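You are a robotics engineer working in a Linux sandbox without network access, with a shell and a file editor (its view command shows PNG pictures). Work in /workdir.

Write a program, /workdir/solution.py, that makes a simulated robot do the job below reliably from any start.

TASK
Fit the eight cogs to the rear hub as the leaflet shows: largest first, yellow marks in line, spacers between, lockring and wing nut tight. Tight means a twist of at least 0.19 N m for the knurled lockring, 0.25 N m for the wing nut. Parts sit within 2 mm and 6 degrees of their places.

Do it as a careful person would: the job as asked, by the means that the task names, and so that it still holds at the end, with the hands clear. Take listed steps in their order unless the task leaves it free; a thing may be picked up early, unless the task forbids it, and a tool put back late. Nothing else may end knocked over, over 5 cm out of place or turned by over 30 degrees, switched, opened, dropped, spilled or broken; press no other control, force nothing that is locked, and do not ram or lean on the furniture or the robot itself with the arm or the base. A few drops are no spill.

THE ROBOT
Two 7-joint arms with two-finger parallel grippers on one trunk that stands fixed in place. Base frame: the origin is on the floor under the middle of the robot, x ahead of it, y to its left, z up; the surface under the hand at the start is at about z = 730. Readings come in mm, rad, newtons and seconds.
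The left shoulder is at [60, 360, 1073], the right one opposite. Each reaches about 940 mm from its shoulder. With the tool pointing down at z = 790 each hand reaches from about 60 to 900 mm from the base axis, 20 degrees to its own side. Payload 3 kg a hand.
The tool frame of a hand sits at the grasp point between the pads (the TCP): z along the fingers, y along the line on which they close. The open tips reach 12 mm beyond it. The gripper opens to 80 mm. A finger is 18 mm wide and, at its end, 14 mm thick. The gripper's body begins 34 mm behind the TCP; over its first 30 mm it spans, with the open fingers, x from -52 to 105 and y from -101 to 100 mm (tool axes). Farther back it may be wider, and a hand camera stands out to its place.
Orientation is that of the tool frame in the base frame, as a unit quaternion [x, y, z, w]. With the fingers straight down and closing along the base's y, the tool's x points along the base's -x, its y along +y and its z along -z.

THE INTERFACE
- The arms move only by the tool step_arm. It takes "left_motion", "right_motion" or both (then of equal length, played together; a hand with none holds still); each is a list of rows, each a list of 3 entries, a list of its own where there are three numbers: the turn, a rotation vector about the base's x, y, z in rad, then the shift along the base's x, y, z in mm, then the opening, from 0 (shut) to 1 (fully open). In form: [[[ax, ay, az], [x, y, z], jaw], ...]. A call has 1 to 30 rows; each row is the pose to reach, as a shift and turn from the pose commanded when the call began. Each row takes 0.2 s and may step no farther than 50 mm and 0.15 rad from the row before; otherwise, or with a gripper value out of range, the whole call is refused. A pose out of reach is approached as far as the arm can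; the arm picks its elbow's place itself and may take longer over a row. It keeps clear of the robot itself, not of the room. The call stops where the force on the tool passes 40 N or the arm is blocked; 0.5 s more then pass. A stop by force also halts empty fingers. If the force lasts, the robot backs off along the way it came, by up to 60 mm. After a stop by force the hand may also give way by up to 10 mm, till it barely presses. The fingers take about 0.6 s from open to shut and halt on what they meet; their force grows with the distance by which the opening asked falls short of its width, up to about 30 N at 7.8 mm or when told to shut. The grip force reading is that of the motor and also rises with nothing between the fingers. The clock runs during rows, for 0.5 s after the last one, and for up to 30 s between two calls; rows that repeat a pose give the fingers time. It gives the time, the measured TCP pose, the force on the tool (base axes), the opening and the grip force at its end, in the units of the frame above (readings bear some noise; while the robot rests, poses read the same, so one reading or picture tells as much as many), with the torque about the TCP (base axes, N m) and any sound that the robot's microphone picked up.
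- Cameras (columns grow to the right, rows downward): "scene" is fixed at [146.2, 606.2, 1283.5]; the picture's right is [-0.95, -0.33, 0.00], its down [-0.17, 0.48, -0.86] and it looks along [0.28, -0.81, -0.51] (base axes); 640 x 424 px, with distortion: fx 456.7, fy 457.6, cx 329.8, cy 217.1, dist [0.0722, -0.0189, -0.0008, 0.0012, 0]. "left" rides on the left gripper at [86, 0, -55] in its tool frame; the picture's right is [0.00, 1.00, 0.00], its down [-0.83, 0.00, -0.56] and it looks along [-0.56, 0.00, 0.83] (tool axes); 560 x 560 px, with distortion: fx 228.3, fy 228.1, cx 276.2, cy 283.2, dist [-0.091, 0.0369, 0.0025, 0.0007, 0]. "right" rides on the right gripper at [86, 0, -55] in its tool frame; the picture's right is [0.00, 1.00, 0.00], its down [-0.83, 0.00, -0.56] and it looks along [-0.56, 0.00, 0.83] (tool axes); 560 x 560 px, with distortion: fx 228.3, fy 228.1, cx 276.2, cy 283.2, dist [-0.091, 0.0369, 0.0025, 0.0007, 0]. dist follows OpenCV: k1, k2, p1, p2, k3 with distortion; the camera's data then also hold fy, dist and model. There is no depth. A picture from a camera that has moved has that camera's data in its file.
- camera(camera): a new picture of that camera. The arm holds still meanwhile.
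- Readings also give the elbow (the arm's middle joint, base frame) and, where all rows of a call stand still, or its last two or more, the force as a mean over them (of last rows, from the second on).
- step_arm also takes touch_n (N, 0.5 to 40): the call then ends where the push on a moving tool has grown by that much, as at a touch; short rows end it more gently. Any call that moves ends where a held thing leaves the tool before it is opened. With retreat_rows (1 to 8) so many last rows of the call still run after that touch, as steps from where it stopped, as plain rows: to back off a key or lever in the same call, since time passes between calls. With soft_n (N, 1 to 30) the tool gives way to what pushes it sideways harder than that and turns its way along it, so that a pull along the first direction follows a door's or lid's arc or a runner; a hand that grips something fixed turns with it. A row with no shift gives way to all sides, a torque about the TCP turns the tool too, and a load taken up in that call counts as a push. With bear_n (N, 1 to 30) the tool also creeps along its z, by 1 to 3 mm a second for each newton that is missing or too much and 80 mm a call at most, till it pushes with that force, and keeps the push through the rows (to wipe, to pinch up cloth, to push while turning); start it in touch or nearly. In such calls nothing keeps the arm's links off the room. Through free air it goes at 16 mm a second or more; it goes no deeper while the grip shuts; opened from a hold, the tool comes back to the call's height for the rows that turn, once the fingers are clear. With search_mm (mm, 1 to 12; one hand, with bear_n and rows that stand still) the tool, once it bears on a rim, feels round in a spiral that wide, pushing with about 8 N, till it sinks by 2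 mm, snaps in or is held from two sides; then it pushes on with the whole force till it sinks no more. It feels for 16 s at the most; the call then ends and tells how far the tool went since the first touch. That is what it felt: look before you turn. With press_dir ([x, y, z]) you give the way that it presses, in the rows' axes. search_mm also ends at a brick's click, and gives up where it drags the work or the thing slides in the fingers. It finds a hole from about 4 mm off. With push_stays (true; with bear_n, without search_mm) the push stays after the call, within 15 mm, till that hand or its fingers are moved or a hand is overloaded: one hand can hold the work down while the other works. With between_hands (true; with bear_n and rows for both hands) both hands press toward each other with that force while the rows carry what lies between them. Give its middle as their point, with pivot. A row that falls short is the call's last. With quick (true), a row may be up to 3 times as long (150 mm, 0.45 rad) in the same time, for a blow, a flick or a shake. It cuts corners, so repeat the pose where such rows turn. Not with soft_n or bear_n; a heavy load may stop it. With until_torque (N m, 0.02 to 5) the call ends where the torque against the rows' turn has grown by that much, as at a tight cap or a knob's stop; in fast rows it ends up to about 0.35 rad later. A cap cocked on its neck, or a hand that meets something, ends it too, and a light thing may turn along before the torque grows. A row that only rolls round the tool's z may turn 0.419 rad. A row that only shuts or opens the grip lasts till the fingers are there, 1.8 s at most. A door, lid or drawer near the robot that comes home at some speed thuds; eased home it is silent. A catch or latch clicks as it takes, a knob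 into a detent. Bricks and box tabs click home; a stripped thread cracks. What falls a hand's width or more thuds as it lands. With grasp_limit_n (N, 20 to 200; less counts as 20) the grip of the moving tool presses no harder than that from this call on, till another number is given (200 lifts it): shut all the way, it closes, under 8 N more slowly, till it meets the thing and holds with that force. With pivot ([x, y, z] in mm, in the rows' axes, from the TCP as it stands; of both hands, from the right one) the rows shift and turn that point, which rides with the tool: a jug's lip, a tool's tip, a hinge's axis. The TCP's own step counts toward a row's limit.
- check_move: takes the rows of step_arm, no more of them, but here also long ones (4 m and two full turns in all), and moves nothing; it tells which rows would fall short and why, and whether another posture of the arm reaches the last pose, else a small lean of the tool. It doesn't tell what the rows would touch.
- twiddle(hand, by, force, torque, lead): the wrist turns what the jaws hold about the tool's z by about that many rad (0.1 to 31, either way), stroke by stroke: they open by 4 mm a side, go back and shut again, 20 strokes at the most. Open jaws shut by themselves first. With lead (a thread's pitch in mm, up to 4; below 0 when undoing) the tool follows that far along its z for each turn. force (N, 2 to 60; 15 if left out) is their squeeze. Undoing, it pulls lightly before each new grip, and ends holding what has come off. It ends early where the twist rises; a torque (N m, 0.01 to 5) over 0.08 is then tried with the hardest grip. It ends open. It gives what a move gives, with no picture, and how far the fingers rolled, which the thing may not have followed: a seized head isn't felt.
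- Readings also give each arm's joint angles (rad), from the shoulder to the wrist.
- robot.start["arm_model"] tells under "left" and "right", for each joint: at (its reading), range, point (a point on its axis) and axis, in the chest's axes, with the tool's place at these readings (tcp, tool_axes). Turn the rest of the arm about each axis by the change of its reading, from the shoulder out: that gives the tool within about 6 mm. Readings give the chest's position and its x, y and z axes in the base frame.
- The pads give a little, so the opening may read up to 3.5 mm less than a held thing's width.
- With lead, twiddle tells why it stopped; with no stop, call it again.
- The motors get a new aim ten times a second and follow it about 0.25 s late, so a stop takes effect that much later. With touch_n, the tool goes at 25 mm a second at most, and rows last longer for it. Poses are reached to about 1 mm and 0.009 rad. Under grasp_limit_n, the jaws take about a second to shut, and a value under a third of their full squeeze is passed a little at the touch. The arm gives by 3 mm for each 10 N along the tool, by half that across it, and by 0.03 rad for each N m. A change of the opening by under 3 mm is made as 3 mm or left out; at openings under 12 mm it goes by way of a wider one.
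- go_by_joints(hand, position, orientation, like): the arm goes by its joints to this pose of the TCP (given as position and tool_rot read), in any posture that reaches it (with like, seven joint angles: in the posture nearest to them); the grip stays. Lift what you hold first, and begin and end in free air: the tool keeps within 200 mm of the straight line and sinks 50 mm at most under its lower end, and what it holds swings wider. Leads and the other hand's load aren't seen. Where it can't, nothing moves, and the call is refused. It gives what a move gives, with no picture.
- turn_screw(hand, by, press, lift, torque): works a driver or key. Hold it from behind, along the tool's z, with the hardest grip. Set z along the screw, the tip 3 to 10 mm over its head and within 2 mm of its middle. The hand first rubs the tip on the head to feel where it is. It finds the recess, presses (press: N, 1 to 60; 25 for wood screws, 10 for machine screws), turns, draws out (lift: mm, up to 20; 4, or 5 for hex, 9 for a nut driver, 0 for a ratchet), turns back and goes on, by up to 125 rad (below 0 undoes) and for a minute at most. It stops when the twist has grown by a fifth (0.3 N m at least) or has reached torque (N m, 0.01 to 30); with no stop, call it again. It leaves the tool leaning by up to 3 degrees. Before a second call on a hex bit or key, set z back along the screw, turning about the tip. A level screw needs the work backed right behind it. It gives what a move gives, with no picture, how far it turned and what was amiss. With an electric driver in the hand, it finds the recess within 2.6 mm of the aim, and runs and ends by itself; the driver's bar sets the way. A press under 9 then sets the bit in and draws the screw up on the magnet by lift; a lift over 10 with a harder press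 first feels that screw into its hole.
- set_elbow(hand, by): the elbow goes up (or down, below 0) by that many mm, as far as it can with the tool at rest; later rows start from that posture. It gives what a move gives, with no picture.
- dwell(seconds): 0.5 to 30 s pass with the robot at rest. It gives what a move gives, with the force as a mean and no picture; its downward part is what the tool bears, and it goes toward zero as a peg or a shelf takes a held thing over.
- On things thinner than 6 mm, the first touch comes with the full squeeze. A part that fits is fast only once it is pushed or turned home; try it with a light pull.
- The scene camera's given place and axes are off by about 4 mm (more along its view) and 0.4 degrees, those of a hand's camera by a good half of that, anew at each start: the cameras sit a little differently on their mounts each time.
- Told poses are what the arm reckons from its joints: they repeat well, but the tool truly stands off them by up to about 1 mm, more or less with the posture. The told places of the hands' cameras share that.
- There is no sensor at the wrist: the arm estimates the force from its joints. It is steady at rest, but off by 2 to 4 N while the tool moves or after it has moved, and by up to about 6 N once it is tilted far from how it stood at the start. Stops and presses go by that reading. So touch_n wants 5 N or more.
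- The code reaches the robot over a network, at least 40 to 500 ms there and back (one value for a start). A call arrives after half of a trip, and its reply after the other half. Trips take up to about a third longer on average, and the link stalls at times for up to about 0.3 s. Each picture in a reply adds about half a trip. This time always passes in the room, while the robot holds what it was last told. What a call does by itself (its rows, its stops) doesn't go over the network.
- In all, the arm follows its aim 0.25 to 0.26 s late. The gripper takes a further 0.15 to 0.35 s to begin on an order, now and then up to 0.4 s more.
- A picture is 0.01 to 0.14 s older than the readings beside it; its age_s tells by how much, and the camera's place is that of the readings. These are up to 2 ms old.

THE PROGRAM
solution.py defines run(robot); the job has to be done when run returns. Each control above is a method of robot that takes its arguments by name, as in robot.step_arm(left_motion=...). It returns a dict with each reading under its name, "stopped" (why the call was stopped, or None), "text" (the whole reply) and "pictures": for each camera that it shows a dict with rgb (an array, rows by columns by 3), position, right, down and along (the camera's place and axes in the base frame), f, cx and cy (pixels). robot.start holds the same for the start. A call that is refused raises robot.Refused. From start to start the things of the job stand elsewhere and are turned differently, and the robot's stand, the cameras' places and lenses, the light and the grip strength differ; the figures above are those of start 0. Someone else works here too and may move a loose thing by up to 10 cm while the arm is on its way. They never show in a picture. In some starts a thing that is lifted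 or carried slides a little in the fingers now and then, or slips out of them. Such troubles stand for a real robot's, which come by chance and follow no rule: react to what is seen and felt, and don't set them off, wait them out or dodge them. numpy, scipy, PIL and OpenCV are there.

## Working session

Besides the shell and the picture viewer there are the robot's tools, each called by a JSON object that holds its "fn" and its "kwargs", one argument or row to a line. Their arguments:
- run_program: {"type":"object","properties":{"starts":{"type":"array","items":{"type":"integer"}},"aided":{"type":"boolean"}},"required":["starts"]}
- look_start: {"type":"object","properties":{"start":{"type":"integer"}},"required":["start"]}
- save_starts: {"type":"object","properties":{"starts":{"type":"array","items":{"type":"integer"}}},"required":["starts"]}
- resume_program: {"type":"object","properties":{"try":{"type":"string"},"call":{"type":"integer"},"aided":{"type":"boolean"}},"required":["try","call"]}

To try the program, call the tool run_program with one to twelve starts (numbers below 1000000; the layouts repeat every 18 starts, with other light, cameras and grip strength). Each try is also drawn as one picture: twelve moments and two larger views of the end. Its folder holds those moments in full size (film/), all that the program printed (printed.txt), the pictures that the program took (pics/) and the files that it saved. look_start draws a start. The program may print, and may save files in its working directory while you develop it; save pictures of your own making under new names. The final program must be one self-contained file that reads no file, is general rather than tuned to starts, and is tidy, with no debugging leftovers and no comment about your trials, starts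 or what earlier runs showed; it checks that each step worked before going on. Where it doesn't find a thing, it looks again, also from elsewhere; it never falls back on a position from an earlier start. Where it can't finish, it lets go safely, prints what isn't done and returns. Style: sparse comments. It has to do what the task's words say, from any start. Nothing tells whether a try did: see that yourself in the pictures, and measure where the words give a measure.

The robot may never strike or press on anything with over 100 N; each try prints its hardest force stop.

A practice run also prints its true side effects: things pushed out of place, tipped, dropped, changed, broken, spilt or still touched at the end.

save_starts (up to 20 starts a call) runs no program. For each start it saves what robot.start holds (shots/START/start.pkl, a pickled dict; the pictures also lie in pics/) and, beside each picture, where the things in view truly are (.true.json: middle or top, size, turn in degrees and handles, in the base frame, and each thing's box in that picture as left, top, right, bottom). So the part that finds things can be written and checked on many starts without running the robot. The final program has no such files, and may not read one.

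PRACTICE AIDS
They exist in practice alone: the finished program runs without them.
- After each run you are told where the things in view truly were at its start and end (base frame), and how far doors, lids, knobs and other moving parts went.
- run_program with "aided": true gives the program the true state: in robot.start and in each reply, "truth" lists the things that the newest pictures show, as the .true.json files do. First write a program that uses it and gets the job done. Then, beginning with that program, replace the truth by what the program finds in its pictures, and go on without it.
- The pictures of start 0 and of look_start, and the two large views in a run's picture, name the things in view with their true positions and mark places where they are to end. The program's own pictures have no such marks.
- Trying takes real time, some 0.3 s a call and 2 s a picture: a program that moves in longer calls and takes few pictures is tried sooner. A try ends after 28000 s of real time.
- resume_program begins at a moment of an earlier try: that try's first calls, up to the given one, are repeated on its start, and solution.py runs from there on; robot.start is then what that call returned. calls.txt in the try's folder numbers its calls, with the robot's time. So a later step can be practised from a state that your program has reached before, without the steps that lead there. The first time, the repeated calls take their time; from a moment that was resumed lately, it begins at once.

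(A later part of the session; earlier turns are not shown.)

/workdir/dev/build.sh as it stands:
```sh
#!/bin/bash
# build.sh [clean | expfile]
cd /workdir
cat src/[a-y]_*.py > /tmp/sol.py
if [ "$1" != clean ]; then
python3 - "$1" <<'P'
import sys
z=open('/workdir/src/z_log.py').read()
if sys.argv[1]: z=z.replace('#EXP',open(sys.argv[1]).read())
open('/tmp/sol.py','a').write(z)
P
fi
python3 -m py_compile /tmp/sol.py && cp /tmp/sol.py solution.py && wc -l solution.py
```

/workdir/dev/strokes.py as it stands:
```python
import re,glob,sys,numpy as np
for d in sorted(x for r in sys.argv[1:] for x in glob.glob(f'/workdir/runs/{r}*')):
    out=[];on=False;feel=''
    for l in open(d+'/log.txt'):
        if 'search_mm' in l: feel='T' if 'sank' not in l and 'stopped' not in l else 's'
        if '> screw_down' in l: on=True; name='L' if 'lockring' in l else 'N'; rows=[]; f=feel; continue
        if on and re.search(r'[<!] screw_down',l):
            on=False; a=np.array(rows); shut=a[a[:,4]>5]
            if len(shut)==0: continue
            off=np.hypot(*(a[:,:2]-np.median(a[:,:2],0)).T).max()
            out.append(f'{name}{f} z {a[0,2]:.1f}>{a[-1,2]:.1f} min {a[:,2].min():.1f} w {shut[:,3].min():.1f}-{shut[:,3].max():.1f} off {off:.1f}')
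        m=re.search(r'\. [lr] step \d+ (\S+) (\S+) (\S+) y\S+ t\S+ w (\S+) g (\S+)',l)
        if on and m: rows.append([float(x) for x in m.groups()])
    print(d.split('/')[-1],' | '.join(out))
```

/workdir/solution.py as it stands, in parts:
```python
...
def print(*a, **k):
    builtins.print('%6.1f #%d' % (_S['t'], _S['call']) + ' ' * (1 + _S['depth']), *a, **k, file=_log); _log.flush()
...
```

```bash
cd /workdir; dev/build.sh clean; awk 'length>120{print FILENAME": "FNR}' solution.py; cat > dev/unused.py <<'E'
import ast,re,collections
src=open('/workdir/solution.py').read(); t=ast.parse(src)
loads=collections.Counter(); defs=set()
for n in ast.walk(t):
    if isinstance(n,ast.Name): (loads.update([n.id]) if isinstance(n.ctx,ast.Load) else defs.add(n.id))
    elif isinstance(n,ast.Attribute): (loads.update([n.attr]) if isinstance(n.ctx,ast.Load) else defs.add(n.attr))
    elif isinstance(n,(ast.FunctionDef,ast.ClassDef)): defs.add(n.name)
    elif isinstance(n,(ast.Import,ast.ImportFrom)): defs|={a.asname or a.name for a in n.names}
print('never read:',sorted(d for d in defs if not loads[d] and not d.startswith('__')))
for f in ast.walk(t):
    if isinstance(f,ast.FunctionDef):
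        L={n.id for n in ast.walk(f) if isinstance(n,ast.Name) and isinstance(n.ctx,ast.Load)}
        S={n.id for n in ast.walk(f) if isinstance(n,ast.Name) and isinstance(n.ctx,ast.Store)}
        A={a.arg for a in f.args.args}-{'self'}
        if S-L-{'_'}: print(f.name,'locals',S-L-{'_'})
        if A-L: print(f.name,'args',A-L)
E
python3 dev/unused.py; grep -n "#" solution.py | cut -c1-150; grep -n "open(\|import " solution.py
```

```text
1555 solution.py
never read: ['_', 'run']
edges args {'pose'}
spins args {'pose'}
face_on args {'view'}
guesses args {'fallen'}
support args {'pose'}
spins args {'pose'}
90:# ---------------------------------------------------------------- pictures
93:# log(red / blue) and greenness of each colour, less those of the mat
356:# ---------------------------------------------------------------- parts
366:CLEAR = 0.42  # the least quality of a sighting that counts
375:    holds = ((0, 9.0),)  # lean of the hand, and height of the TCP over the middle
376:    stroke = 0.0  # of threaded parts: rad to a stroke
377:    plain = 0.3  # the least quality with which it counts as seen on the hub
456:        self.outline.points[:, :2] *= 1.025  # bright steel looks a little larger than it is
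529:    plain = 0.56  # the top of the sleeve looks much like it
573:# the hub's frame: origin on top of the freehub, x toward its yellow stripe
581:# ---------------------------------------------------------------- finding things
757:# ---------------------------------------------------------------- arms
760:FOLDED, STRETCHED = 228.0, 698.0  # the wrist's least and greatest distance from the shoulder
930:# ---------------------------------------------------------------- choosing a grip
973:        tips = floor + (0.5 if part.height > 5 else -0.5)  # for a thin part they have to brush the mat
1027:# ---------------------------------------------------------------- the job
1029:SIDEWAYS = aim(90, -90, 90)  # the right hand, level, with one finger above the other
1040:        self.turns, self.put_on = 0.0, False  # of the part taken last
1046:    # ---- looking
1164:    # ---- taking a part
1247:    # ---- putting it on
1256:        doubt = 0.12 if part.radius > 15 else 0.3  # the distance of a small thing is hard to tell
1424:    # ---- checking
1498:                return True  # what merely hangs on the splines goes down under the next part
2:from functools import cached_property, lru_cache
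3:from itertools import product
5:import cv2
6:import numpy as np
7:from scipy.optimize import linear_sum_assignment
8:from scipy.spatial.transform import Rotation
```

```bash
cd /workdir; cp solution.py /tmp/clean_v1.py; dev/mk dev/plan_0.py
```

```text
1709 solution.py
```

{"fn": "run_program", "kwargs": {
  "starts": [95,96,98,99,100,101,102,103,104,105,106,107]
}}

```text
start 95: the program ran to its end; ended at 1146 s after 571 calls; force stops 0; side effects: none; picture: runs/037_start95/film.png
truly, at the start (base frame, mm): twenty-one tooth cog middle [445.0, 50.0, 762.0], turned -80.0 degrees; cog spacer middle [550.0, -290.0, 756.0], turned -90.0 degrees; nineteen tooth cog middle [340.0, 145.0, 762.0], turned -115.0 degrees; cog spacer middle [550.0, -370.0, 756.0], turned -90.0 degrees; seventeen tooth cog middle [560.0, 50.0, 762.0], turned -60.0 degrees; cog spacer middle [550.0, -450.0, 756.0], turned -90.0 degrees; sixteen tooth cog middle [560.0, 155.0, 762.0], turned -105.0 degrees; cog spacer middle [475.0, -330.0, 756.0], turned -90.0 degrees; fifteen tooth cog middle [332.0, 35.0, 762.0], turned -90.0 degrees; cog spacer middle [475.0, -410.0, 756.0], turned -90.0 degrees; fourteen tooth cog middle [445.0, 160.0, 762.0], turned -70.0 degrees; cog spacer middle [475.0, -490.0, 756.0], turned -90.0 degrees; thirteen tooth cog middle [560.0, -45.0, 762.0], turned -125.0 degrees; cog spacer middle [400.0, -290.0, 756.0], turned -90.0 degrees; twelve tooth cog middle [445.0, -53.0, 762.0], turned -75.0 degrees; axle sleeve middle [578.0, -242.0, 748.0], turned 41.0 degrees
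truly, at the end (base frame, mm): twenty-one tooth cog middle [478.0, -164.0, 835.0], turned -91.0 degrees; nineteen tooth cog middle [478.0, -164.0, 839.0], turned -91.0 degrees; seventeen tooth cog middle [478.0, -164.0, 844.0], turned -90.0 degrees; sixteen tooth cog middle [478.0, -164.0, 849.0], turned -91.0 degrees; fifteen tooth cog middle [478.0, -165.0, 853.0], turned -90.0 degrees; fourteen tooth cog middle [478.0, -164.0, 858.0], turned -90.0 degrees; cog spacer middle [478.0, -164.0, 865.0], turned -31.0 degrees; thirteen tooth cog middle [478.0, -164.0, 862.0], turned -90.0 degrees; twelve tooth cog middle [478.0, -164.0, 867.0], turned -91.0 degrees; axle sleeve middle [479.0, -165.0, 881.0], turned 43.0 degrees; axle washer middle [479.0, -165.0, 891.0], turned -91.0 degrees; knurled lockring middle [478.0, -165.0, 872.0], turned 29.0 degrees; wing nut middle [478.0, -165.0, 904.0], turned -115.0 degrees; clamped rear hub middle [478.0, -165.0, 822.0], turned -91.0 degrees; hub board middle [449.0, -165.0, 747.0], turned -90.0 degrees

start 96: the program ran to its end; ended at 1113 s after 568 calls; force stops 0; side effects: none; picture: runs/037_start96/film.png
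truly, at the start (base frame, mm): twenty-one tooth cog middle [545.0, 100.0, 762.0], turned -80.0 degrees; cog spacer middle [650.0, -240.0, 756.0], turned -90.0 degrees; nineteen tooth cog middle [440.0, 195.0, 762.0], turned -115.0 degrees; cog spacer middle [650.0, -320.0, 756.0], turned -90.0 degrees; seventeen tooth cog middle [660.0, 100.0, 762.0], turned -60.0 degrees; cog spacer middle [650.0, -400.0, 756.0], turned -90.0 degrees; sixteen tooth cog middle [660.0, 205.0, 762.0], turned -105.0 degrees; cog spacer middle [575.0, -280.0, 756.0], turned -90.0 degrees; fifteen tooth cog middle [432.0, 85.0, 762.0], turned -90.0 degrees; cog spacer middle [575.0, -360.0, 756.0], turned -90.0 degrees; fourteen tooth cog middle [545.0, 210.0, 762.0], turned -70.0 degrees; cog spacer middle [575.0, -440.0, 756.0], turned -90.0 degrees; thirteen tooth cog middle [660.0, 5.0, 762.0], turned -125.0 degrees; cog spacer middle [500.0, -240.0, 756.0], turned -90.0 degrees; twelve tooth cog middle [545.0, -3.0, 762.0], turned -75.0 degrees; axle sleeve middle [695.0, -82.0, 748.0], turned -22.0 degrees
truly, at the end (base frame, mm): twenty-one tooth cog middle [580.0, -115.0, 835.0], turned -91.0 degrees; nineteen tooth cog middle [580.0, -115.0, 839.0], turned -90.0 degrees; seventeen tooth cog middle [580.0, -115.0, 844.0], turned -91.0 degrees; sixteen tooth cog middle [580.0, -114.0, 849.0], turned -91.0 degrees; fifteen tooth cog middle [580.0, -114.0, 853.0], turned -90.0 degrees; fourteen tooth cog middle [580.0, -115.0, 858.0], turned -91.0 degrees; cog spacer middle [580.0, -115.0, 865.0], turned -31.0 degrees; thirteen tooth cog middle [580.0, -115.0, 862.0], turned -91.0 degrees; twelve tooth cog middle [580.0, -115.0, 867.0], turned -91.0 degrees; axle sleeve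 middle [581.0, -114.0, 881.0], turned -68.0 degrees; axle washer middle [581.0, -114.0, 891.0], turned -91.0 degrees; knurled lockring middle [580.0, -115.0, 872.0], turned 75.0 degrees; wing nut middle [580.0, -115.0, 904.0], turned 134.0 degrees; clamped rear hub middle [580.0, -115.0, 822.0], turned -91.0 degrees; hub board middle [550.0, -115.0, 747.0], turned -90.0 degrees

start 98: the program ran to its end; ended at 1176 s after 568 calls; force stops 0; side effects: none; picture: runs/037_start98/film.png
truly, at the start (base frame, mm): twenty-one tooth cog middle [445.0, 150.0, 762.0], turned -80.0 degrees; cog spacer middle [550.0, -190.0, 756.0], turned -90.0 degrees; nineteen tooth cog middle [340.0, 245.0, 762.0], turned -115.0 degrees; cog spacer middle [550.0, -270.0, 756.0], turned -90.0 degrees; seventeen tooth cog middle [560.0, 150.0, 762.0], turned -60.0 degrees; cog spacer middle [550.0, -350.0, 756.0], turned -90.0 degrees; sixteen tooth cog middle [560.0, 255.0, 762.0], turned -105.0 degrees; cog spacer middle [475.0, -230.0, 756.0], turned -90.0 degrees; fifteen tooth cog middle [332.0, 135.0, 762.0], turned -90.0 degrees; cog spacer middle [475.0, -310.0, 756.0], turned -90.0 degrees; fourteen tooth cog middle [445.0, 260.0, 762.0], turned -70.0 degrees; cog spacer middle [475.0, -390.0, 756.0], turned -90.0 degrees; thirteen tooth cog middle [560.0, 55.0, 762.0], turned -125.0 degrees; cog spacer middle [400.0, -190.0, 756.0], turned -90.0 degrees; twelve tooth cog middle [445.0, 47.0, 762.0], turned -75.0 degrees; axle sleeve middle [491.0, 113.0, 748.0], turned -179.0 degrees
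truly, at the end (base frame, mm): twenty-one tooth cog middle [480.0, -65.0, 835.0], turned -91.0 degrees; nineteen tooth cog middle [480.0, -65.0, 839.0], turned -90.0 degrees; seventeen tooth cog middle [480.0, -65.0, 844.0], turned -90.0 degrees; sixteen tooth cog middle [480.0, -65.0, 849.0], turned -91.0 degrees; fifteen tooth cog middle [480.0, -65.0, 853.0], turned -90.0 degrees; fourteen tooth cog middle [480.0, -65.0, 858.0], turned -90.0 degrees; cog spacer middle [480.0, -65.0, 865.0], turned -30.0 degrees; thirteen tooth cog middle [480.0, -65.0, 862.0], turned -90.0 degrees; twelve tooth cog middle [480.0, -65.0, 867.0], turned -91.0 degrees; axle sleeve middle [481.0, -64.0, 881.0], turned 165.0 degrees; axle washer middle [480.0, -64.0, 891.0], turned -91.0 degrees; knurled lockring middle [480.0, -65.0, 872.0], turned -93.0 degrees; wing nut middle [480.0, -65.0, 904.0], turned -118.0 degrees; clamped rear hub middle [480.0, -65.0, 822.0], turned -90.0 degrees; hub board middle [450.0, -65.0, 747.0], turned -90.0 degrees; hub leaflet middle [792.0, 46.0, 863.0], turned -101.0 degrees

start 99: the program ran to its end; ended at 1138 s after 573 calls; force stops 0; side effects: none; picture: runs/037_start99/film.png
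truly, at the start (base frame, mm): twenty-one tooth cog middle [445.0, 150.0, 762.0], turned -80.0 degrees; cog spacer middle [550.0, -190.0, 756.0], turned -90.0 degrees; nineteen tooth cog middle [340.0, 245.0, 762.0], turned -115.0 degrees; cog spacer middle [550.0, -270.0, 756.0], turned -90.0 degrees; seventeen tooth cog middle [560.0, 150.0, 762.0], turned -60.0 degrees; cog spacer middle [550.0, -350.0, 756.0], turned -90.0 degrees; sixteen tooth cog middle [560.0, 255.0, 762.0], turned -105.0 degrees; cog spacer middle [475.0, -230.0, 756.0], turned -90.0 degrees; fifteen tooth cog middle [332.0, 135.0, 762.0], turned -90.0 degrees; cog spacer middle [475.0, -310.0, 756.0], turned -90.0 degrees; fourteen tooth cog middle [445.0, 260.0, 762.0], turned -70.0 degrees; cog spacer middle [475.0, -390.0, 756.0], turned -90.0 degrees; thirteen tooth cog middle [560.0, 55.0, 762.0], turned -125.0 degrees; cog spacer middle [400.0, -190.0, 756.0], turned -90.0 degrees; twelve tooth cog middle [445.0, 47.0, 762.0], turned -75.0 degrees; axle sleeve middle [318.0, -201.0, 748.0], turned 1.0 degrees
truly, at the end (base frame, mm): twenty-one tooth cog middle [476.0, -65.0, 835.0], turned -93.0 degrees; nineteen tooth cog middle [476.0, -65.0, 839.0], turned -92.0 degrees; seventeen tooth cog middle [476.0, -65.0, 844.0], turned -93.0 degrees; sixteen tooth cog middle [476.0, -65.0, 849.0], turned -93.0 degrees; fifteen tooth cog middle [476.0, -65.0, 853.0], turned -92.0 degrees; fourteen tooth cog middle [476.0, -65.0, 858.0], turned -93.0 degrees; cog spacer middle [476.0, -65.0, 865.0], turned -26.0 degrees; thirteen tooth cog middle [476.0, -65.0, 862.0], turned -93.0 degrees; twelve tooth cog middle [476.0, -65.0, 867.0], turned -93.0 degrees; axle sleeve middle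 [477.0, -66.0, 881.0], turned -15.0 degrees; axle washer middle [476.0, -65.0, 891.0], turned -91.0 degrees; knurled lockring middle [476.0, -65.0, 872.0], turned -108.0 degrees; wing nut middle [476.0, -65.0, 904.0], turned -119.0 degrees; clamped rear hub middle [476.0, -65.0, 822.0], turned -93.0 degrees; hub board middle [450.0, -65.0, 747.0], turned -90.0 degrees; hub leaflet middle [786.0, 33.0, 863.0], turned -98.0 degrees

start 100: the program ran to its end; ended at 1108 s after 561 calls; force stops 0; side effects: none; picture: runs/037_start100/film.png
truly, at the start (base frame, mm): twenty-one tooth cog middle [445.0, 150.0, 762.0], turned -80.0 degrees; cog spacer middle [550.0, -190.0, 756.0], turned -90.0 degrees; nineteen tooth cog middle [340.0, 245.0, 762.0], turned -115.0 degrees; cog spacer middle [550.0, -270.0, 756.0], turned -90.0 degrees; seventeen tooth cog middle [560.0, 150.0, 762.0], turned -60.0 degrees; cog spacer middle [550.0, -350.0, 756.0], turned -90.0 degrees; sixteen tooth cog middle [560.0, 255.0, 762.0], turned -105.0 degrees; cog spacer middle [475.0, -230.0, 756.0], turned -90.0 degrees; fifteen tooth cog middle [332.0, 135.0, 762.0], turned -90.0 degrees; cog spacer middle [475.0, -310.0, 756.0], turned -90.0 degrees; fourteen tooth cog middle [445.0, 260.0, 762.0], turned -70.0 degrees; cog spacer middle [475.0, -390.0, 756.0], turned -90.0 degrees; thirteen tooth cog middle [560.0, 55.0, 762.0], turned -125.0 degrees; cog spacer middle [400.0, -190.0, 756.0], turned -90.0 degrees; twelve tooth cog middle [445.0, 47.0, 762.0], turned -75.0 degrees; axle sleeve middle [559.0, -31.0, 748.0], turned 22.0 degrees
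truly, at the end (base frame, mm): twenty-one tooth cog middle [479.0, -65.0, 835.0], turned -91.0 degrees; nineteen tooth cog middle [479.0, -65.0, 839.0], turned -91.0 degrees; seventeen tooth cog middle [479.0, -65.0, 844.0], turned -90.0 degrees; sixteen tooth cog middle [479.0, -65.0, 849.0], turned -91.0 degrees; fifteen tooth cog middle [479.0, -65.0, 853.0], turned -91.0 degrees; fourteen tooth cog middle [479.0, -65.0, 858.0], turned -90.0 degrees; cog spacer middle [479.0, -65.0, 865.0], turned -29.0 degrees; thirteen tooth cog middle [479.0, -65.0, 862.0], turned -90.0 degrees; twelve tooth cog middle [479.0, -65.0, 867.0], turned -90.0 degrees; axle sleeve middle [480.0, -65.0, 881.0], turned -38.0 degrees; axle washer middle [480.0, -65.0, 891.0], turned -91.0 degrees; knurled lockring middle [479.0, -65.0, 872.0], turned -88.0 degrees; wing nut middle [479.0, -65.0, 904.0], turned -27.0 degrees; clamped rear hub middle [479.0, -65.0, 822.0], turned -91.0 degrees; hub leaflet middle [777.0, 52.0, 863.0], turned -93.0 degrees; hub board middle [450.0, -65.0, 747.0], turned -90.0 degrees

start 101: the program ran to its end; ended at 1158 s after 574 calls; force stops 0; side effects: none; picture: runs/037_start101/film.png
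truly, at the start (base frame, mm): twenty-one tooth cog middle [445.0, 150.0, 762.0], turned -80.0 degrees; cog spacer middle [550.0, -190.0, 756.0], turned -90.0 degrees; nineteen tooth cog middle [340.0, 245.0, 762.0], turned -115.0 degrees; cog spacer middle [550.0, -270.0, 756.0], turned -90.0 degrees; seventeen tooth cog middle [560.0, 150.0, 762.0], turned -60.0 degrees; cog spacer middle [550.0, -350.0, 756.0], turned -90.0 degrees; sixteen tooth cog middle [560.0, 255.0, 762.0], turned -105.0 degrees; cog spacer middle [475.0, -230.0, 756.0], turned -90.0 degrees; fifteen tooth cog middle [332.0, 135.0, 762.0], turned -90.0 degrees; cog spacer middle [475.0, -310.0, 756.0], turned -90.0 degrees; fourteen tooth cog middle [445.0, 260.0, 762.0], turned -70.0 degrees; cog spacer middle [475.0, -390.0, 756.0], turned -90.0 degrees; thirteen tooth cog middle [560.0, 55.0, 762.0], turned -125.0 degrees; cog spacer middle [400.0, -190.0, 756.0], turned -90.0 degrees; twelve tooth cog middle [445.0, 47.0, 762.0], turned -75.0 degrees; axle sleeve middle [485.0, 240.0, 748.0], turned -100.0 degrees
truly, at the end (base frame, mm): twenty-one tooth cog middle [480.0, -64.0, 835.0], turned -91.0 degrees; nineteen tooth cog middle [480.0, -64.0, 839.0], turned -91.0 degrees; seventeen tooth cog middle [480.0, -64.0, 844.0], turned -91.0 degrees; sixteen tooth cog middle [480.0, -64.0, 849.0], turned -91.0 degrees; fifteen tooth cog middle [480.0, -64.0, 853.0], turned -91.0 degrees; fourteen tooth cog middle [480.0, -64.0, 858.0], turned -91.0 degrees; cog spacer middle [480.0, -64.0, 865.0], turned -30.0 degrees; thirteen tooth cog middle [480.0, -64.0, 862.0], turned -91.0 degrees; twelve tooth cog middle [480.0, -64.0, 867.0], turned -91.0 degrees; axle sleeve middle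 [481.0, -64.0, 881.0], turned -145.0 degrees; axle washer middle [481.0, -65.0, 891.0], turned -90.0 degrees; knurled lockring middle [480.0, -64.0, 872.0], turned -101.0 degrees; wing nut middle [480.0, -64.0, 904.0], turned -118.0 degrees; clamped rear hub middle [480.0, -64.0, 822.0], turned -91.0 degrees; hub leaflet middle [772.0, 75.0, 863.0], turned -102.0 degrees; hub board middle [450.0, -65.0, 747.0], turned -90.0 degrees

start 102: the program ran to its end; ended at 1281 s after 597 calls; force stops 0; side effects: none; picture: runs/037_start102/film.png
truly, at the start (base frame, mm): twenty-one tooth cog middle [445.0, 150.0, 762.0], turned -80.0 degrees; cog spacer middle [550.0, -190.0, 756.0], turned -90.0 degrees; nineteen tooth cog middle [340.0, 245.0, 762.0], turned -115.0 degrees; cog spacer middle [550.0, -270.0, 756.0], turned -90.0 degrees; seventeen tooth cog middle [560.0, 150.0, 762.0], turned -60.0 degrees; cog spacer middle [550.0, -350.0, 756.0], turned -90.0 degrees; sixteen tooth cog middle [560.0, 255.0, 762.0], turned -105.0 degrees; cog spacer middle [475.0, -230.0, 756.0], turned -90.0 degrees; fifteen tooth cog middle [332.0, 135.0, 762.0], turned -90.0 degrees; cog spacer middle [475.0, -310.0, 756.0], turned -90.0 degrees; fourteen tooth cog middle [445.0, 260.0, 762.0], turned -70.0 degrees; cog spacer middle [475.0, -390.0, 756.0], turned -90.0 degrees; thirteen tooth cog middle [560.0, 55.0, 762.0], turned -125.0 degrees; cog spacer middle [400.0, -190.0, 756.0], turned -90.0 degrees; twelve tooth cog middle [445.0, 47.0, 762.0], turned -75.0 degrees; axle sleeve middle [516.0, 124.0, 748.0], turned 135.0 degrees
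truly, at the end (base frame, mm): twenty-one tooth cog middle [480.0, -65.0, 835.0], turned -92.0 degrees; nineteen tooth cog middle [480.0, -65.0, 839.0], turned -92.0 degrees; seventeen tooth cog middle [480.0, -65.0, 844.0], turned -93.0 degrees; sixteen tooth cog middle [480.0, -65.0, 849.0], turned -92.0 degrees; fifteen tooth cog middle [480.0, -65.0, 853.0], turned -91.0 degrees; fourteen tooth cog middle [480.0, -65.0, 858.0], turned -92.0 degrees; cog spacer middle [480.0, -65.0, 865.0], turned -34.0 degrees; thirteen tooth cog middle [480.0, -65.0, 862.0], turned -92.0 degrees; twelve tooth cog middle [480.0, -65.0, 867.0], turned -92.0 degrees; axle sleeve middle [480.0, -64.0, 881.0], turned 161.0 degrees; axle washer middle [480.0, -64.0, 891.0], turned -91.0 degrees; knurled lockring middle [480.0, -65.0, 872.0], turned -80.0 degrees; wing nut middle [480.0, -65.0, 904.0], turned -29.0 degrees; clamped rear hub middle [480.0, -65.0, 822.0], turned -92.0 degrees; hub leaflet middle [775.0, 83.0, 863.0], turned -81.0 degrees; hub board middle [450.0, -65.0, 747.0], turned -90.0 degrees

start 103: the program ran to its end; ended at 1250 s after 565 calls; force stops 0; side effects: none; picture: runs/037_start103/film.png
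truly, at the start (base frame, mm): twenty-one tooth cog middle [445.0, 150.0, 762.0], turned -80.0 degrees; cog spacer middle [550.0, -190.0, 756.0], turned -90.0 degrees; nineteen tooth cog middle [340.0, 245.0, 762.0], turned -115.0 degrees; cog spacer middle [550.0, -270.0, 756.0], turned -90.0 degrees; seventeen tooth cog middle [560.0, 150.0, 762.0], turned -60.0 degrees; cog spacer middle [550.0, -350.0, 756.0], turned -90.0 degrees; sixteen tooth cog middle [560.0, 255.0, 762.0], turned -105.0 degrees; cog spacer middle [475.0, -230.0, 756.0], turned -90.0 degrees; fifteen tooth cog middle [332.0, 135.0, 762.0], turned -90.0 degrees; cog spacer middle [475.0, -310.0, 756.0], turned -90.0 degrees; fourteen tooth cog middle [445.0, 260.0, 762.0], turned -70.0 degrees; cog spacer middle [475.0, -390.0, 756.0], turned -90.0 degrees; thirteen tooth cog middle [560.0, 55.0, 762.0], turned -125.0 degrees; cog spacer middle [400.0, -190.0, 756.0], turned -90.0 degrees; twelve tooth cog middle [445.0, 47.0, 762.0], turned -75.0 degrees; axle sleeve middle [383.0, -237.0, 748.0], turned -109.0 degrees
truly, at the end (base frame, mm): twenty-one tooth cog middle [480.0, -65.0, 835.0], turned -91.0 degrees; nineteen tooth cog middle [480.0, -64.0, 839.0], turned -90.0 degrees; seventeen tooth cog middle [479.0, -64.0, 844.0], turned -90.0 degrees; sixteen tooth cog middle [480.0, -65.0, 849.0], turned -91.0 degrees; fifteen tooth cog middle [480.0, -65.0, 853.0], turned -91.0 degrees; fourteen tooth cog middle [480.0, -65.0, 858.0], turned -89.0 degrees; cog spacer middle [480.0, -65.0, 865.0], turned -31.0 degrees; thirteen tooth cog middle [480.0, -65.0, 862.0], turned -90.0 degrees; twelve tooth cog middle [480.0, -65.0, 867.0], turned -90.0 degrees; axle sleeve middle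 [480.0, -64.0, 881.0], turned -109.0 degrees; axle washer middle [480.0, -64.0, 891.0], turned -91.0 degrees; knurled lockring middle [480.0, -65.0, 872.0], turned 32.0 degrees; wing nut middle [480.0, -65.0, 904.0], turned -109.0 degrees; clamped rear hub middle [480.0, -65.0, 822.0], turned -90.0 degrees; hub leaflet middle [778.0, 47.0, 863.0], turned -99.0 degrees; hub board middle [450.0, -65.0, 747.0], turned -90.0 degrees

start 104: the program ran to its end; ended at 1116 s after 570 calls; force stops 0; side effects: none; picture: runs/037_start104/film.png
truly, at the start (base frame, mm): twenty-one tooth cog middle [445.0, 200.0, 762.0], turned -80.0 degrees; cog spacer middle [550.0, -140.0, 756.0], turned -90.0 degrees; nineteen tooth cog middle [340.0, 295.0, 762.0], turned -115.0 degrees; cog spacer middle [550.0, -220.0, 756.0], turned -90.0 degrees; seventeen tooth cog middle [560.0, 200.0, 762.0], turned -60.0 degrees; cog spacer middle [550.0, -300.0, 756.0], turned -90.0 degrees; sixteen tooth cog middle [560.0, 305.0, 762.0], turned -105.0 degrees; cog spacer middle [475.0, -180.0, 756.0], turned -90.0 degrees; fifteen tooth cog middle [332.0, 185.0, 762.0], turned -90.0 degrees; cog spacer middle [475.0, -260.0, 756.0], turned -90.0 degrees; fourteen tooth cog middle [445.0, 310.0, 762.0], turned -70.0 degrees; cog spacer middle [475.0, -340.0, 756.0], turned -90.0 degrees; thirteen tooth cog middle [560.0, 105.0, 762.0], turned -125.0 degrees; cog spacer middle [400.0, -140.0, 756.0], turned -90.0 degrees; twelve tooth cog middle [445.0, 97.0, 762.0], turned -75.0 degrees; axle sleeve middle [376.0, 255.0, 748.0], turned 104.0 degrees
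truly, at the end (base frame, mm): twenty-one tooth cog middle [479.0, -15.0, 835.0], turned -91.0 degrees; nineteen tooth cog middle [479.0, -15.0, 839.0], turned -91.0 degrees; seventeen tooth cog middle [479.0, -15.0, 844.0], turned -91.0 degrees; sixteen tooth cog middle [479.0, -15.0, 849.0], turned -91.0 degrees; fifteen tooth cog middle [479.0, -15.0, 853.0], turned -91.0 degrees; fourteen tooth cog middle [479.0, -15.0, 858.0], turned -90.0 degrees; cog spacer middle [479.0, -15.0, 865.0], turned -32.0 degrees; thirteen tooth cog middle [479.0, -15.0, 862.0], turned -91.0 degrees; twelve tooth cog middle [479.0, -15.0, 867.0], turned -91.0 degrees; axle sleeve middle [479.0, -15.0, 881.0], turned 90.0 degrees; axle washer middle [479.0, -16.0, 891.0], turned -90.0 degrees; knurled lockring middle [479.0, -15.0, 872.0], turned -87.0 degrees; wing nut middle [479.0, -15.0, 904.0], turned -126.0 degrees; clamped rear hub middle [479.0, -15.0, 822.0], turned -91.0 degrees; hub leaflet middle [767.0, 124.0, 863.0], turned -93.0 degrees; hub board middle [450.0, -15.0, 747.0], turned -90.0 degrees

start 105: the program ran to its end; ended at 1626 s after 994 calls; force stops 0; side effects: none; picture: runs/037_start105/film.png
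truly, at the start (base frame, mm): twenty-one tooth cog middle [445.0, 150.0, 762.0], turned -80.0 degrees; cog spacer middle [550.0, -190.0, 756.0], turned -90.0 degrees; nineteen tooth cog middle [340.0, 245.0, 762.0], turned -115.0 degrees; cog spacer middle [550.0, -270.0, 756.0], turned -90.0 degrees; seventeen tooth cog middle [560.0, 150.0, 762.0], turned -60.0 degrees; cog spacer middle [550.0, -350.0, 756.0], turned -90.0 degrees; sixteen tooth cog middle [560.0, 255.0, 762.0], turned -105.0 degrees; cog spacer middle [475.0, -230.0, 756.0], turned -90.0 degrees; fifteen tooth cog middle [332.0, 135.0, 762.0], turned -90.0 degrees; cog spacer middle [475.0, -310.0, 756.0], turned -90.0 degrees; fourteen tooth cog middle [445.0, 260.0, 762.0], turned -70.0 degrees; cog spacer middle [475.0, -390.0, 756.0], turned -90.0 degrees; thirteen tooth cog middle [560.0, 55.0, 762.0], turned -125.0 degrees; cog spacer middle [400.0, -190.0, 756.0], turned -90.0 degrees; twelve tooth cog middle [445.0, 47.0, 762.0], turned -75.0 degrees; axle sleeve middle [395.0, -386.0, 748.0], turned -176.0 degrees
truly, at the end (base frame, mm): twenty-one tooth cog middle [480.0, -65.0, 835.0], turned -91.0 degrees; nineteen tooth cog middle [480.0, -65.0, 839.0], turned -91.0 degrees; seventeen tooth cog middle [480.0, -65.0, 844.0], turned -90.0 degrees; cog spacer middle [480.0, -65.0, 860.0], turned -90.0 degrees; sixteen tooth cog middle [480.0, -65.0, 849.0], turned -91.0 degrees; fifteen tooth cog middle [480.0, -65.0, 853.0], turned -91.0 degrees; fourteen tooth cog middle [480.0, -65.0, 858.0], turned -90.0 degrees; cog spacer middle [480.0, -65.0, 865.0], turned -30.0 degrees; thirteen tooth cog middle [480.0, -65.0, 862.0], turned -90.0 degrees; twelve tooth cog middle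 [480.0, -65.0, 867.0], turned -90.0 degrees; axle sleeve middle [395.0, -386.0, 748.0], turned -176.0 degrees; axle washer middle [340.0, -125.0, 752.0], turned -90.0 degrees; knurled lockring middle [405.0, -29.0, 746.0], turned 30.0 degrees; wing nut middle [340.0, -335.0, 750.0], turned -90.0 degrees; clamped rear hub middle [480.0, -65.0, 822.0], turned -90.0 degrees; hub leaflet middle [773.0, 34.0, 863.0], turned -91.0 degrees

start 106: the program ran to its end; ended at 1871 s after 1095 calls; force stops 0; side effects: none; picture: runs/037_start106/film.png
truly, at the start (base frame, mm): twenty-one tooth cog middle [545.0, 150.0, 762.0], turned -80.0 degrees; cog spacer middle [650.0, -190.0, 756.0], turned -90.0 degrees; nineteen tooth cog middle [440.0, 245.0, 762.0], turned -115.0 degrees; cog spacer middle [650.0, -270.0, 756.0], turned -90.0 degrees; seventeen tooth cog middle [660.0, 150.0, 762.0], turned -60.0 degrees; cog spacer middle [650.0, -350.0, 756.0], turned -90.0 degrees; sixteen tooth cog middle [660.0, 255.0, 762.0], turned -105.0 degrees; cog spacer middle [575.0, -230.0, 756.0], turned -90.0 degrees; fifteen tooth cog middle [432.0, 135.0, 762.0], turned -90.0 degrees; cog spacer middle [575.0, -310.0, 756.0], turned -90.0 degrees; fourteen tooth cog middle [545.0, 260.0, 762.0], turned -70.0 degrees; cog spacer middle [575.0, -390.0, 756.0], turned -90.0 degrees; thirteen tooth cog middle [660.0, 55.0, 762.0], turned -125.0 degrees; cog spacer middle [500.0, -190.0, 756.0], turned -90.0 degrees; twelve tooth cog middle [545.0, 47.0, 762.0], turned -75.0 degrees; axle sleeve middle [542.0, 93.0, 748.0], turned -55.0 degrees
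truly, at the end (base frame, mm): twenty-one tooth cog middle [581.0, -62.0, 835.0], turned -91.0 degrees; nineteen tooth cog middle [581.0, -62.0, 839.0], turned -92.0 degrees; seventeen tooth cog middle [581.0, -62.0, 844.0], turned -91.0 degrees; sixteen tooth cog middle [581.0, -62.0, 849.0], turned -91.0 degrees; fifteen tooth cog middle [581.0, -62.0, 853.0], turned -92.0 degrees; fourteen tooth cog middle [581.0, -62.0, 858.0], turned -91.0 degrees; cog spacer middle [581.0, -62.0, 865.0], turned -32.0 degrees; thirteen tooth cog middle [581.0, -62.0, 862.0], turned -91.0 degrees; twelve tooth cog middle [581.0, -62.0, 867.0], turned -91.0 degrees; axle sleeve middle [581.0, -61.0, 881.0], turned -86.0 degrees; axle washer middle [581.0, -61.0, 891.0], turned -90.0 degrees; knurled lockring middle [581.0, -62.0, 872.0], turned -85.0 degrees; wing nut middle [474.0, -335.0, 747.0], turned -97.0 degrees; clamped rear hub middle [581.0, -62.0, 822.0], turned -91.0 degrees; hub board middle [551.0, -65.0, 747.0], turned -90.0 degrees

start 107: the program ran to its end; ended at 1213 s after 623 calls; force stops 0; side effects: none; picture: runs/037_start107/film.png
truly, at the start (base frame, mm): twenty-one tooth cog middle [495.0, 50.0, 762.0], turned -80.0 degrees; cog spacer middle [600.0, -290.0, 756.0], turned -90.0 degrees; nineteen tooth cog middle [390.0, 145.0, 762.0], turned -115.0 degrees; cog spacer middle [600.0, -370.0, 756.0], turned -90.0 degrees; seventeen tooth cog middle [610.0, 50.0, 762.0], turned -60.0 degrees; cog spacer middle [600.0, -450.0, 756.0], turned -90.0 degrees; sixteen tooth cog middle [610.0, 155.0, 762.0], turned -105.0 degrees; cog spacer middle [525.0, -330.0, 756.0], turned -90.0 degrees; fifteen tooth cog middle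 [382.0, 35.0, 762.0], turned -90.0 degrees; cog spacer middle [525.0, -410.0, 756.0], turned -90.0 degrees; fourteen tooth cog middle [495.0, 160.0, 762.0], turned -70.0 degrees; cog spacer middle [525.0, -490.0, 756.0], turned -90.0 degrees; thirteen tooth cog middle [610.0, -45.0, 762.0], turned -125.0 degrees; cog spacer middle [450.0, -290.0, 756.0], turned -90.0 degrees; twelve tooth cog middle [495.0, -53.0, 762.0], turned -75.0 degrees; axle sleeve middle [348.0, 88.0, 748.0], turned -49.0 degrees
truly, at the end (base frame, mm): twenty-one tooth cog middle [530.0, -165.0, 835.0], turned -90.0 degrees; nineteen tooth cog middle [530.0, -165.0, 839.0], turned -90.0 degrees; seventeen tooth cog middle [530.0, -165.0, 844.0], turned -90.0 degrees; sixteen tooth cog middle [530.0, -165.0, 849.0], turned -91.0 degrees; fifteen tooth cog middle [530.0, -165.0, 853.0], turned -90.0 degrees; fourteen tooth cog middle [530.0, -165.0, 858.0], turned -90.0 degrees; cog spacer middle [530.0, -165.0, 865.0], turned -150.0 degrees; thirteen tooth cog middle [530.0, -165.0, 862.0], turned -91.0 degrees; twelve tooth cog middle [530.0, -165.0, 867.0], turned -90.0 degrees; axle sleeve middle [530.0, -165.0, 881.0], turned -82.0 degrees; axle washer middle [530.0, -165.0, 891.0], turned -91.0 degrees; knurled lockring middle [530.0, -165.0, 872.0], turned -91.0 degrees; wing nut middle [530.0, -165.0, 904.0], turned -127.0 degrees; clamped rear hub middle [530.0, -165.0, 822.0], turned -90.0 degrees; hub board middle [500.0, -165.0, 747.0], turned -90.0 degrees
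```

```bash
cd /workdir; dev/sm 037 | cut -c1-420; python3 dev/strokes.py 037
```

```text
037_start100 s1:.64/2.6 s2:.56/4.0 lockring:.70/0.2 tw .04 .48 .17 .53 n13 wing nut:.56/0.1 tw -.02 -.17 .59 .86 n15 END 1107.8s real 9207
037_start101 [#222 s4 shallow] s5:.61/3.1 lockring:.67/0.5 tw .22 .40 .18 .29 n14 wing nut:.51/-0.0 tw .13 -.06 .67 .76 n15 END 1157.9s real 10108
037_start102 s2:.71/24.1 s4:.53/2.6 
  [556.5 #284 14T ! mount it slipped out of the fingers] [#288 14T search] lockring:.60/0.7 tw .06 .56 .21 .45 n20 wing nut:.42/0.4 tw .01 -.06 .49 .70 n15 END 1281.2s real 10770
037_start103 lockring:.70/0.3 tw -.04 .44 .18 .39 n13 wing nut:.50/0.7 tw .13 -.08 .29 .53 n15 END 1249.4s real 10268
037_start104 s1:.65/3.4 lockring:.68/0.4 tw .08 .31 .09 .38 n14 wing nut:.47/0.1 tw .02 -.02 .86 1.09 n18 END 1115.7s real 10263
037_start105 s1:.67/2.8 s3:.67/2.8 s4:.68/2.6 [#393 lockring search] [#399 lockring search] 
  [858.3 #460 lockring ! mount it was not found] lockring:.26/-2.7 lockring:.25/-2.1 [#472 lockring search] [#497 lockring search] 
  [1007.5 #562 lockring ! mount it was not found] lockring:.22/-3.0 lockring:.30/-1.9 [#574 lockring search] [#605 lockring search] 
  [1166.8 #671 lockring ! mount it was not found] lockring:.26/-2.8 lockring:.26/-2.2 [#683 lockring search] [#708 lockring search] 
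  [1311.1 #773 lockring ! mount it was not found] lockring:.23/-2.4 lockring:.28/-2.0 [#785 lockring search] [#816 lockring search] 
  [1467.1 #882 lockring ! mount it was not found] lockring:.27/-2.1 lockring:.26/-2.3 [#894 lockring search] [#919 lockring search] 
  [1610.4 #984 lockring ! mount it was not found] 
  [1617.6 #988 lockring Not fitted (the lockring kept failing): lockring, sleeve, washer, wing nut] END 1626.2s real 6258
037_start106 
  [287.3 #147 17T ! mount it slipped out of the fingers] [#151 17T search] [#395 heard: thud] 
  [749.3 #395 12T ! mount it slipped out of the fingers] 12T:.05/-0.5 12T:.14/2.2 [#414 12T search] lockring:.61/0.6 tw -.01 .28 .54 .21 n16 [#560 heard: thud] 
  [1127.4 #560 wing nut ! mount it slipped out of the fingers] [#564 wing nut search] 
  [1217.8 #629 wing nut ! mount it was not found] wing nut:.02/-2.5 wing nut:.03/-3.0 [#641 wing nut search] 
  [1329.5 #709 wing nut ! mount it was not found] wing nut:.02/-2.6 wing nut:.03/-2.8 [#721 wing nut search] [#732 wing nut search] 
  [1462.5 #801 wing nut ! mount it was not found] wing nut:.04/-3.2 wing nut:.02/-2.5 [#813 wing nut search] [#877 wing nut search] 
  [1661.6 #943 wing nut ! mount it was not found] wing nut:.02/-2.1 wing nut:.03/-1.7 [#955 wing nut search] [#1019 wing nut search] 
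  [1854.3 #1085 wing nut ! mount it was not found] 
  [1861.5 #1089 wing nut Not fitted (the wing nut kept failing): wing nut] END 1870.6s real 10053
037_start107 [#14  search] s3:.63/2.8 s4:.64/2.6 lockring:.64/-0.1 tw .00 .28 .27 .55 n13 wing nut:.40/0.1 tw .10 -.12 .79 1.14 n15 END 1213.1s real 9069
037_start95 lockring:.68/0.2 tw .31 .59 .19 .46 n15 wing nut:.52/-0.1 tw .12 -.07 .49 .69 n18 END 1146.1s real 10191
037_start96 lockring:.64/0.6 tw .23 .24 .15 .27 n16 wing nut:.58/-0.0 tw -.07 .00 1.03 1.32 n19 END 1112.6s real 9936
037_start98 lockring:.71/-0.1 tw .03 .41 .40 .52 n13 wing nut:.23/-0.1 tw -.02 -.13 .62 .84 n15 END 1175.7s real 10355
037_start99 s3:.68/2.6 lockring:.64/0.6 tw .13 .40 .18 .25 n14 wing nut:.16/-0.1 tw .03 .01 .77 .88 n15 END 1138.3s real 10589
037_start100 LT z 887.3>884.0 min 883.1 w 39.6-39.8 off 1.6 | Ns z 913.5>908.1 min 908.0 w 18.9-19.0 off 0.9
037_start101 Ls z 886.2>883.0 min 882.9 w 39.9-40.2 off 1.6 | Ns z 916.4>907.2 min 907.1 w 19.2-19.8 off 1.2
037_start102 Ls z 887.0>882.9 min 882.8 w 39.8-40.0 off 1.4 | Ns z 912.9>907.9 min 907.9 w 19.1-19.6 off 1.3
037_start103 Ls z 887.2>884.1 min 883.2 w 39.8-40.1 off 0.9 | Ns z 915.6>907.1 min 906.8 w 19.0-19.0 off 1.0
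037_start104 LT z 886.7>884.0 min 883.3 w 39.7-40.0 off 2.1 | Ns z 915.1>907.4 min 907.3 w 19.2-19.8 off 0.9
037_start105 
037_start106 LT z 887.4>884.8 min 884.0 w 39.6-39.8 off 3.5
037_start107 Ls z 887.4>883.8 min 883.5 w 39.6-39.8 off 1.2 | Ns z 915.5>907.4 min 907.4 w 18.9-19.3 off 0.7
037_start95 Ls z 887.5>884.1 min 883.3 w 39.6-39.9 off 0.9 | Ns z 915.7>907.4 min 907.3 w 18.9-19.2 off 2.1
037_start96 Ls z 886.7>883.2 min 882.9 w 39.9-40.2 off 1.5 | Ns z 912.9>907.2 min 907.2 w 19.2-20.6 off 1.1
037_start98 Ls z 887.6>884.0 min 883.4 w 39.7-39.7 off 1.2 | Ns z 916.1>907.7 min 907.4 w 18.8-19.1 off 1.4
037_start99 LT z 887.2>883.7 min 883.3 w 39.7-40.1 off 2.1 | Ns z 915.3>907.7 min 907.6 w 19.2-19.8 off 1.1
```

```bash
cd /workdir; dev/lg 037_start105 1 22 220 | head -70; echo ......; dev/lg 037_start105 388 420 200 | head -90
```

```text
 2.1 #1 . l 7 569.8 169.7 1039.8 y-0.0 t34.1 w 80.0 g 0.1 F [-1.1, -2.0, 1.2] Tz -0.11 q7 0.3 
 2.1 #2 calibrate [ 1.6 2.2 -0.9]
 5.0 #3 . r 7 569.5 -250.3 1039.5 y-0.0 t33.8 w 80.0 g 0.1 F [0.9, 0.1, 0.3] Tz -0.04 q7 0.2 
 5.0 #4 calibrate [ 0.6 -0.4 -0.9]
 5.0 #4 > find_stripe
 10.2 #5 . l 5 479.3 225.5 979.7 y0.1 t34.1 w 80.0 g 0.1 F [-1.0, -1.7, 1.1] Tz -0.11 q7 0.2 
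 12.5 #6 . r 7 478.4 -64.5 950.2 y-0.2 t0.3 w 80.0 g 0.0 F [-0.7, 1.3, -0.6] Tz -0.02 q7 0.6 
 12.5 #7 < spot_hub True P(479.2 -64.1 870.5 y-0.1 l0.0) agree 0.67
 12.5 #7 < spot_hub True P(479.2 -64.1 870.5 y180.0 l0.0) agree 0.66
 12.5 #7 < find_stripe True
 15.3 #8 . r 7 530.3 -165.1 930.1 y0.1 t33.9 w 80.0 g 0.1 F [-1.8, -0.2, 0.8] Tz -0.04 q7 0.3 
 17.8 #10 . r 6 528.6 -343.9 929.9 y-0.1 t34.1 w 80.0 g 0.0 F [-1.8, 1.2, -0.1] Tz 0.05 q7 0.0 
 20.6 #12 . l 7 529.3 35.0 930.6 y-0.1 t34.0 w 80.0 g 0.0 F [-1.6, -1.5, -0.2] Tz -0.03 q7 0.5 
 23.2 #14 . l 7 529.3 236.6 929.8 y-0.1 t34.0 w 80.0 g 0.1 F [-0.9, -1.6, 0.6] Tz -0.05 q7 0.2 
 23.2 #15 > take_stock [v,v,v,v] [[200,800],[-620,480]] [21-tooth cog,spacer 1,19-tooth cog,spacer 2,17-tooth cog,spacer 3]
 23.2 #15 < take_stock None 21g:0.85(445 150 762) sp1:0.79(550 -269 757) 19g:0.75(339 246 762) sp2:0.73(550 -190 757) 17g:0.79(560 150 762) sp3:0.78(474 -390 757) 16g:0.82(560 255 762) sp4:0.79(474 -310 757) 15g:0.71(331
 23.2 #15 > search []
 23.2 #15 < search None
 23.2 #15 < survey None
 23.2 #15 ========= 21-tooth cog real 55
 34.6 #16 . l 11 450.9 114.1 950.4 y-80.3 t0.3 w 80.0 g 0.0 F [0.4, -0.1, 0.8] Tz -0.04 q7 -0.9 
 36.7 #17 . l 6 450.7 114.9 813.3 y-79.7 t0.3 w 80.0 g 0.1 F [-0.6, -0.7, 0.4] Tz 0.09 q7 -0.7 
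 36.7 #18 pin 21-tooth cog 0.87 P(445.4 150.5 762.0 y-170.0 l0.0) true []
 36.7 #18 < approach Grip(left 445.4 150.5 753.2 y-80.0 t0.0 ((0, -8.8), 36))
 40.7 #19 . l 13 452.3 115.3 753.1 y-79.8 t0.3 w 80.0 g 0.1 F [-1.0, -0.6, 2.2] Tz 0.08 q7 -0.6 {touch_n: 8} 
 42.0 #20 . l 2 451.6 115.4 753.9 y-80.0 t0.2 w 80.0 g 0.0 F [-0.6, -1.1, 1.5] Tz -0.04 q7 -0.6 
 45.2 #21 . l 12 445.0 150.5 753.0 y-80.0 t0.3 w 80.0 g 0.2 F [-0.4, -1.1, 0.6] Tz 0.01 q7 -0.6 {touch_n: 8} 
 47.0 #22 . l 3 445.0 150.1 753.1 y-80.2 t0.2 w 75.0 g 0.0 F [-1.2, -0.9, 0.8] Tz -0.04 q7 -0.7 
......
 761.2 #388 . l 4 480.0 59.9 894.7 y89.8 t33.9 w 80.0 g 0.1 F [-0.1, -1.5, 0.4] Tz 0.1 q7 1.1 
 761.2 #389 < spot_hub True P(480.3 -65.2 870.5 y-179.3 l0.0) agree 0.58
 761.2 #389 CHECK 12-tooth cog 0.76 dz 0.7 []
 761.2 #389 < see_on_hub P(480.4 -65.1 867.9 y-179.3 l0.7)
 761.2 #389 < is_on True
 761.2 #389 ========= lockring real 4682
 763.5 #390 . l 1 479.8 59.8 929.8 y89.8 t33.9 w 56.1 g 0.0 F [-1.0, -0.6, -1.2] Tz -0.01 q7 1.2 
 766.8 #391 . l 12 326.1 32.0 950.1 y-0.1 t0.1 w 56.1 g 0.1 F [0.3, -0.3, -0.1] Tz 0.04 q7 0.8 
 768.8 #392 . l 6 325.1 31.0 798.5 y0.2 t0.2 w 56.1 g 0.1 F [-1.7, -0.6, 1.0] Tz 0.06 q7 1.2 
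 768.8 #393 pin lockring 0.00 P(327.4 35.4 746.0 y-0.0 l0.0) true []
 768.8 #393 > take_stock [v] [[205,445],[-88,151]] [lockring]
 768.8 #393 < take_stock None 
 768.8 #393 > search [lockring]
 771.0 #394 . l 3 325.1 31.4 929.8 y0.2 t0.1 w 56.1 g 0.0 F [1.0, -1.2, 0.7] Tz -0.08 q7 0.8 
 773.2 #395 . l 7 397.3 -9.0 929.5 y0.1 t34.0 w 56.1 g 0.1 F [-0.8, -0.3, 0.6] Tz 0.08 q7 0.6 
 774.9 #397 . l 2 396.6 71.1 950.6 y-0.0 t33.8 w 56.1 g 0.1 F [-1.1, -1.7, 1.9] Tz -0.13 q7 0.5 
 776.5 #398 . l 4 397.1 71.2 870.1 y-0.1 t34.3 w 56.1 g 0.1 F [-0.4, -0.7, 1.5] Tz 0.1 q7 0.5 
 776.5 #399 > take_stock [v,v] [[207,507],[-118,181]] [lockring]
 776.5 #399 < take_stock None log:0.77(405 -29 746)
 776.5 #399 < search None
 776.5 #399 > search [lockring]
 779.0 #400 . l 2 396.4 71.3 929.7 y-0.1 t34.2 w 56.1 g 0.1 F [-0.6, -0.5, -0.4] Tz 0.07 q7 0.5 
 780.6 #401 . l 4 397.8 -8.5 929.6 y-0.2 t34.2 w 56.1 g 0.0 F [-1.2, -0.4, 1.4] Tz 0.05 q7 0.6 
 782.3 #403 . l 2 397.3 71.6 950.0 y0.4 t34.1 w 56.1 g 0.0 F [-1.8, -1.1, 1.5] Tz -0.08 q7 0.5 
 783.9 #404 . l 4 396.4 71.0 870.7 y-0.2 t33.6 w 56.1 g 0.0 F [-1.2, -1.2, 1.2] Tz 0.07 q7 0.5 
 783.9 #405 > take_stock [v,v] [[207,507],[-118,181]] [lockring]
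 783.9 #405 < take_stock None 
 786.6 #406 . l 2 396.8 71.2 930.3 y-0.1 t33.8 w 56.1 g 0.1 F [0.2, 0.2, 0.2] Tz 0.01 q7 0.5 
 788.3 #407 . l 4 396.5 -9.8 929.5 y-0.1 t33.8 w 56.1 g 0.1 F [-0.9, -1.3, 1.0] Tz -0.12 q7 0.6 
 790.0 #409 . l 2 397.5 70.4 949.8 y0.2 t34.1 w 56.1 g 0.1 F [-0.4, 0.1, 1.4] Tz 0.12 q7 0.5 
 791.7 #410 . l 4 396.9 70.9 870.0 y-0.4 t33.9 w 56.1 g 0.1 F [0.0, -0.2, 1.3] Tz 0.14 q7 0.5 
 791.7 #411 > take_stock [v,v] [[207,507],[-119,180]] [lockring]
 791.7 #411 < take_stock None 
 794.2 #412 . l 2 396.7 71.5 930.3 y-0.1 t33.8 w 56.1 g 0.2 F [-0.6, -0.6, 0.8] Tz -0.04 q7 0.5 
 796.5 #413 . l 7 561.0 -9.7 929.4 y-0.2 t34.3 w 56.1 g 0.1 F [-0.7, -1.7, 1.0] Tz -0.03 q7 0.6 
 798.2 #415 . l 2 561.1 70.6 950.2 y0.1 t33.8 w 56.1 g 0.1 F [-1.1, -1.9, 1.2] Tz -0.06 q7 0.5 
 799.9 #416 . l 4 561.0 70.5 870.0 y0.2 t34.1 w 56.1 g 0.1 F [0.8, -1.4, 0.8] Tz -0.06 q7 0.5 
 799.9 #417 > take_stock [v,v] [[371,671],[-119,180]] [lockring]
 799.9 #417 < take_stock None 
 802.2 #418 . l 2 561.1 71.3 930.1 y0.2 t34.0 w 56.1 g 0.0 F [-0.3, -0.9, 0.6] Tz -0.07 q7 0.5 
 804.0 #419 . l 5 396.7 180.5 950.2 y-0.2 t33.8 w 56.1 g 0.1 F [-1.0, -1.5, 1.2] Tz -0.04 q7 0.3 
 805.7 #420 . l 4 397.0 181.1 869.9 y0.1 t34.3 w 56.1 g 0.0 F [-0.6, -1.7, 0.7] Tz 0.04 q7 0.3 
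```

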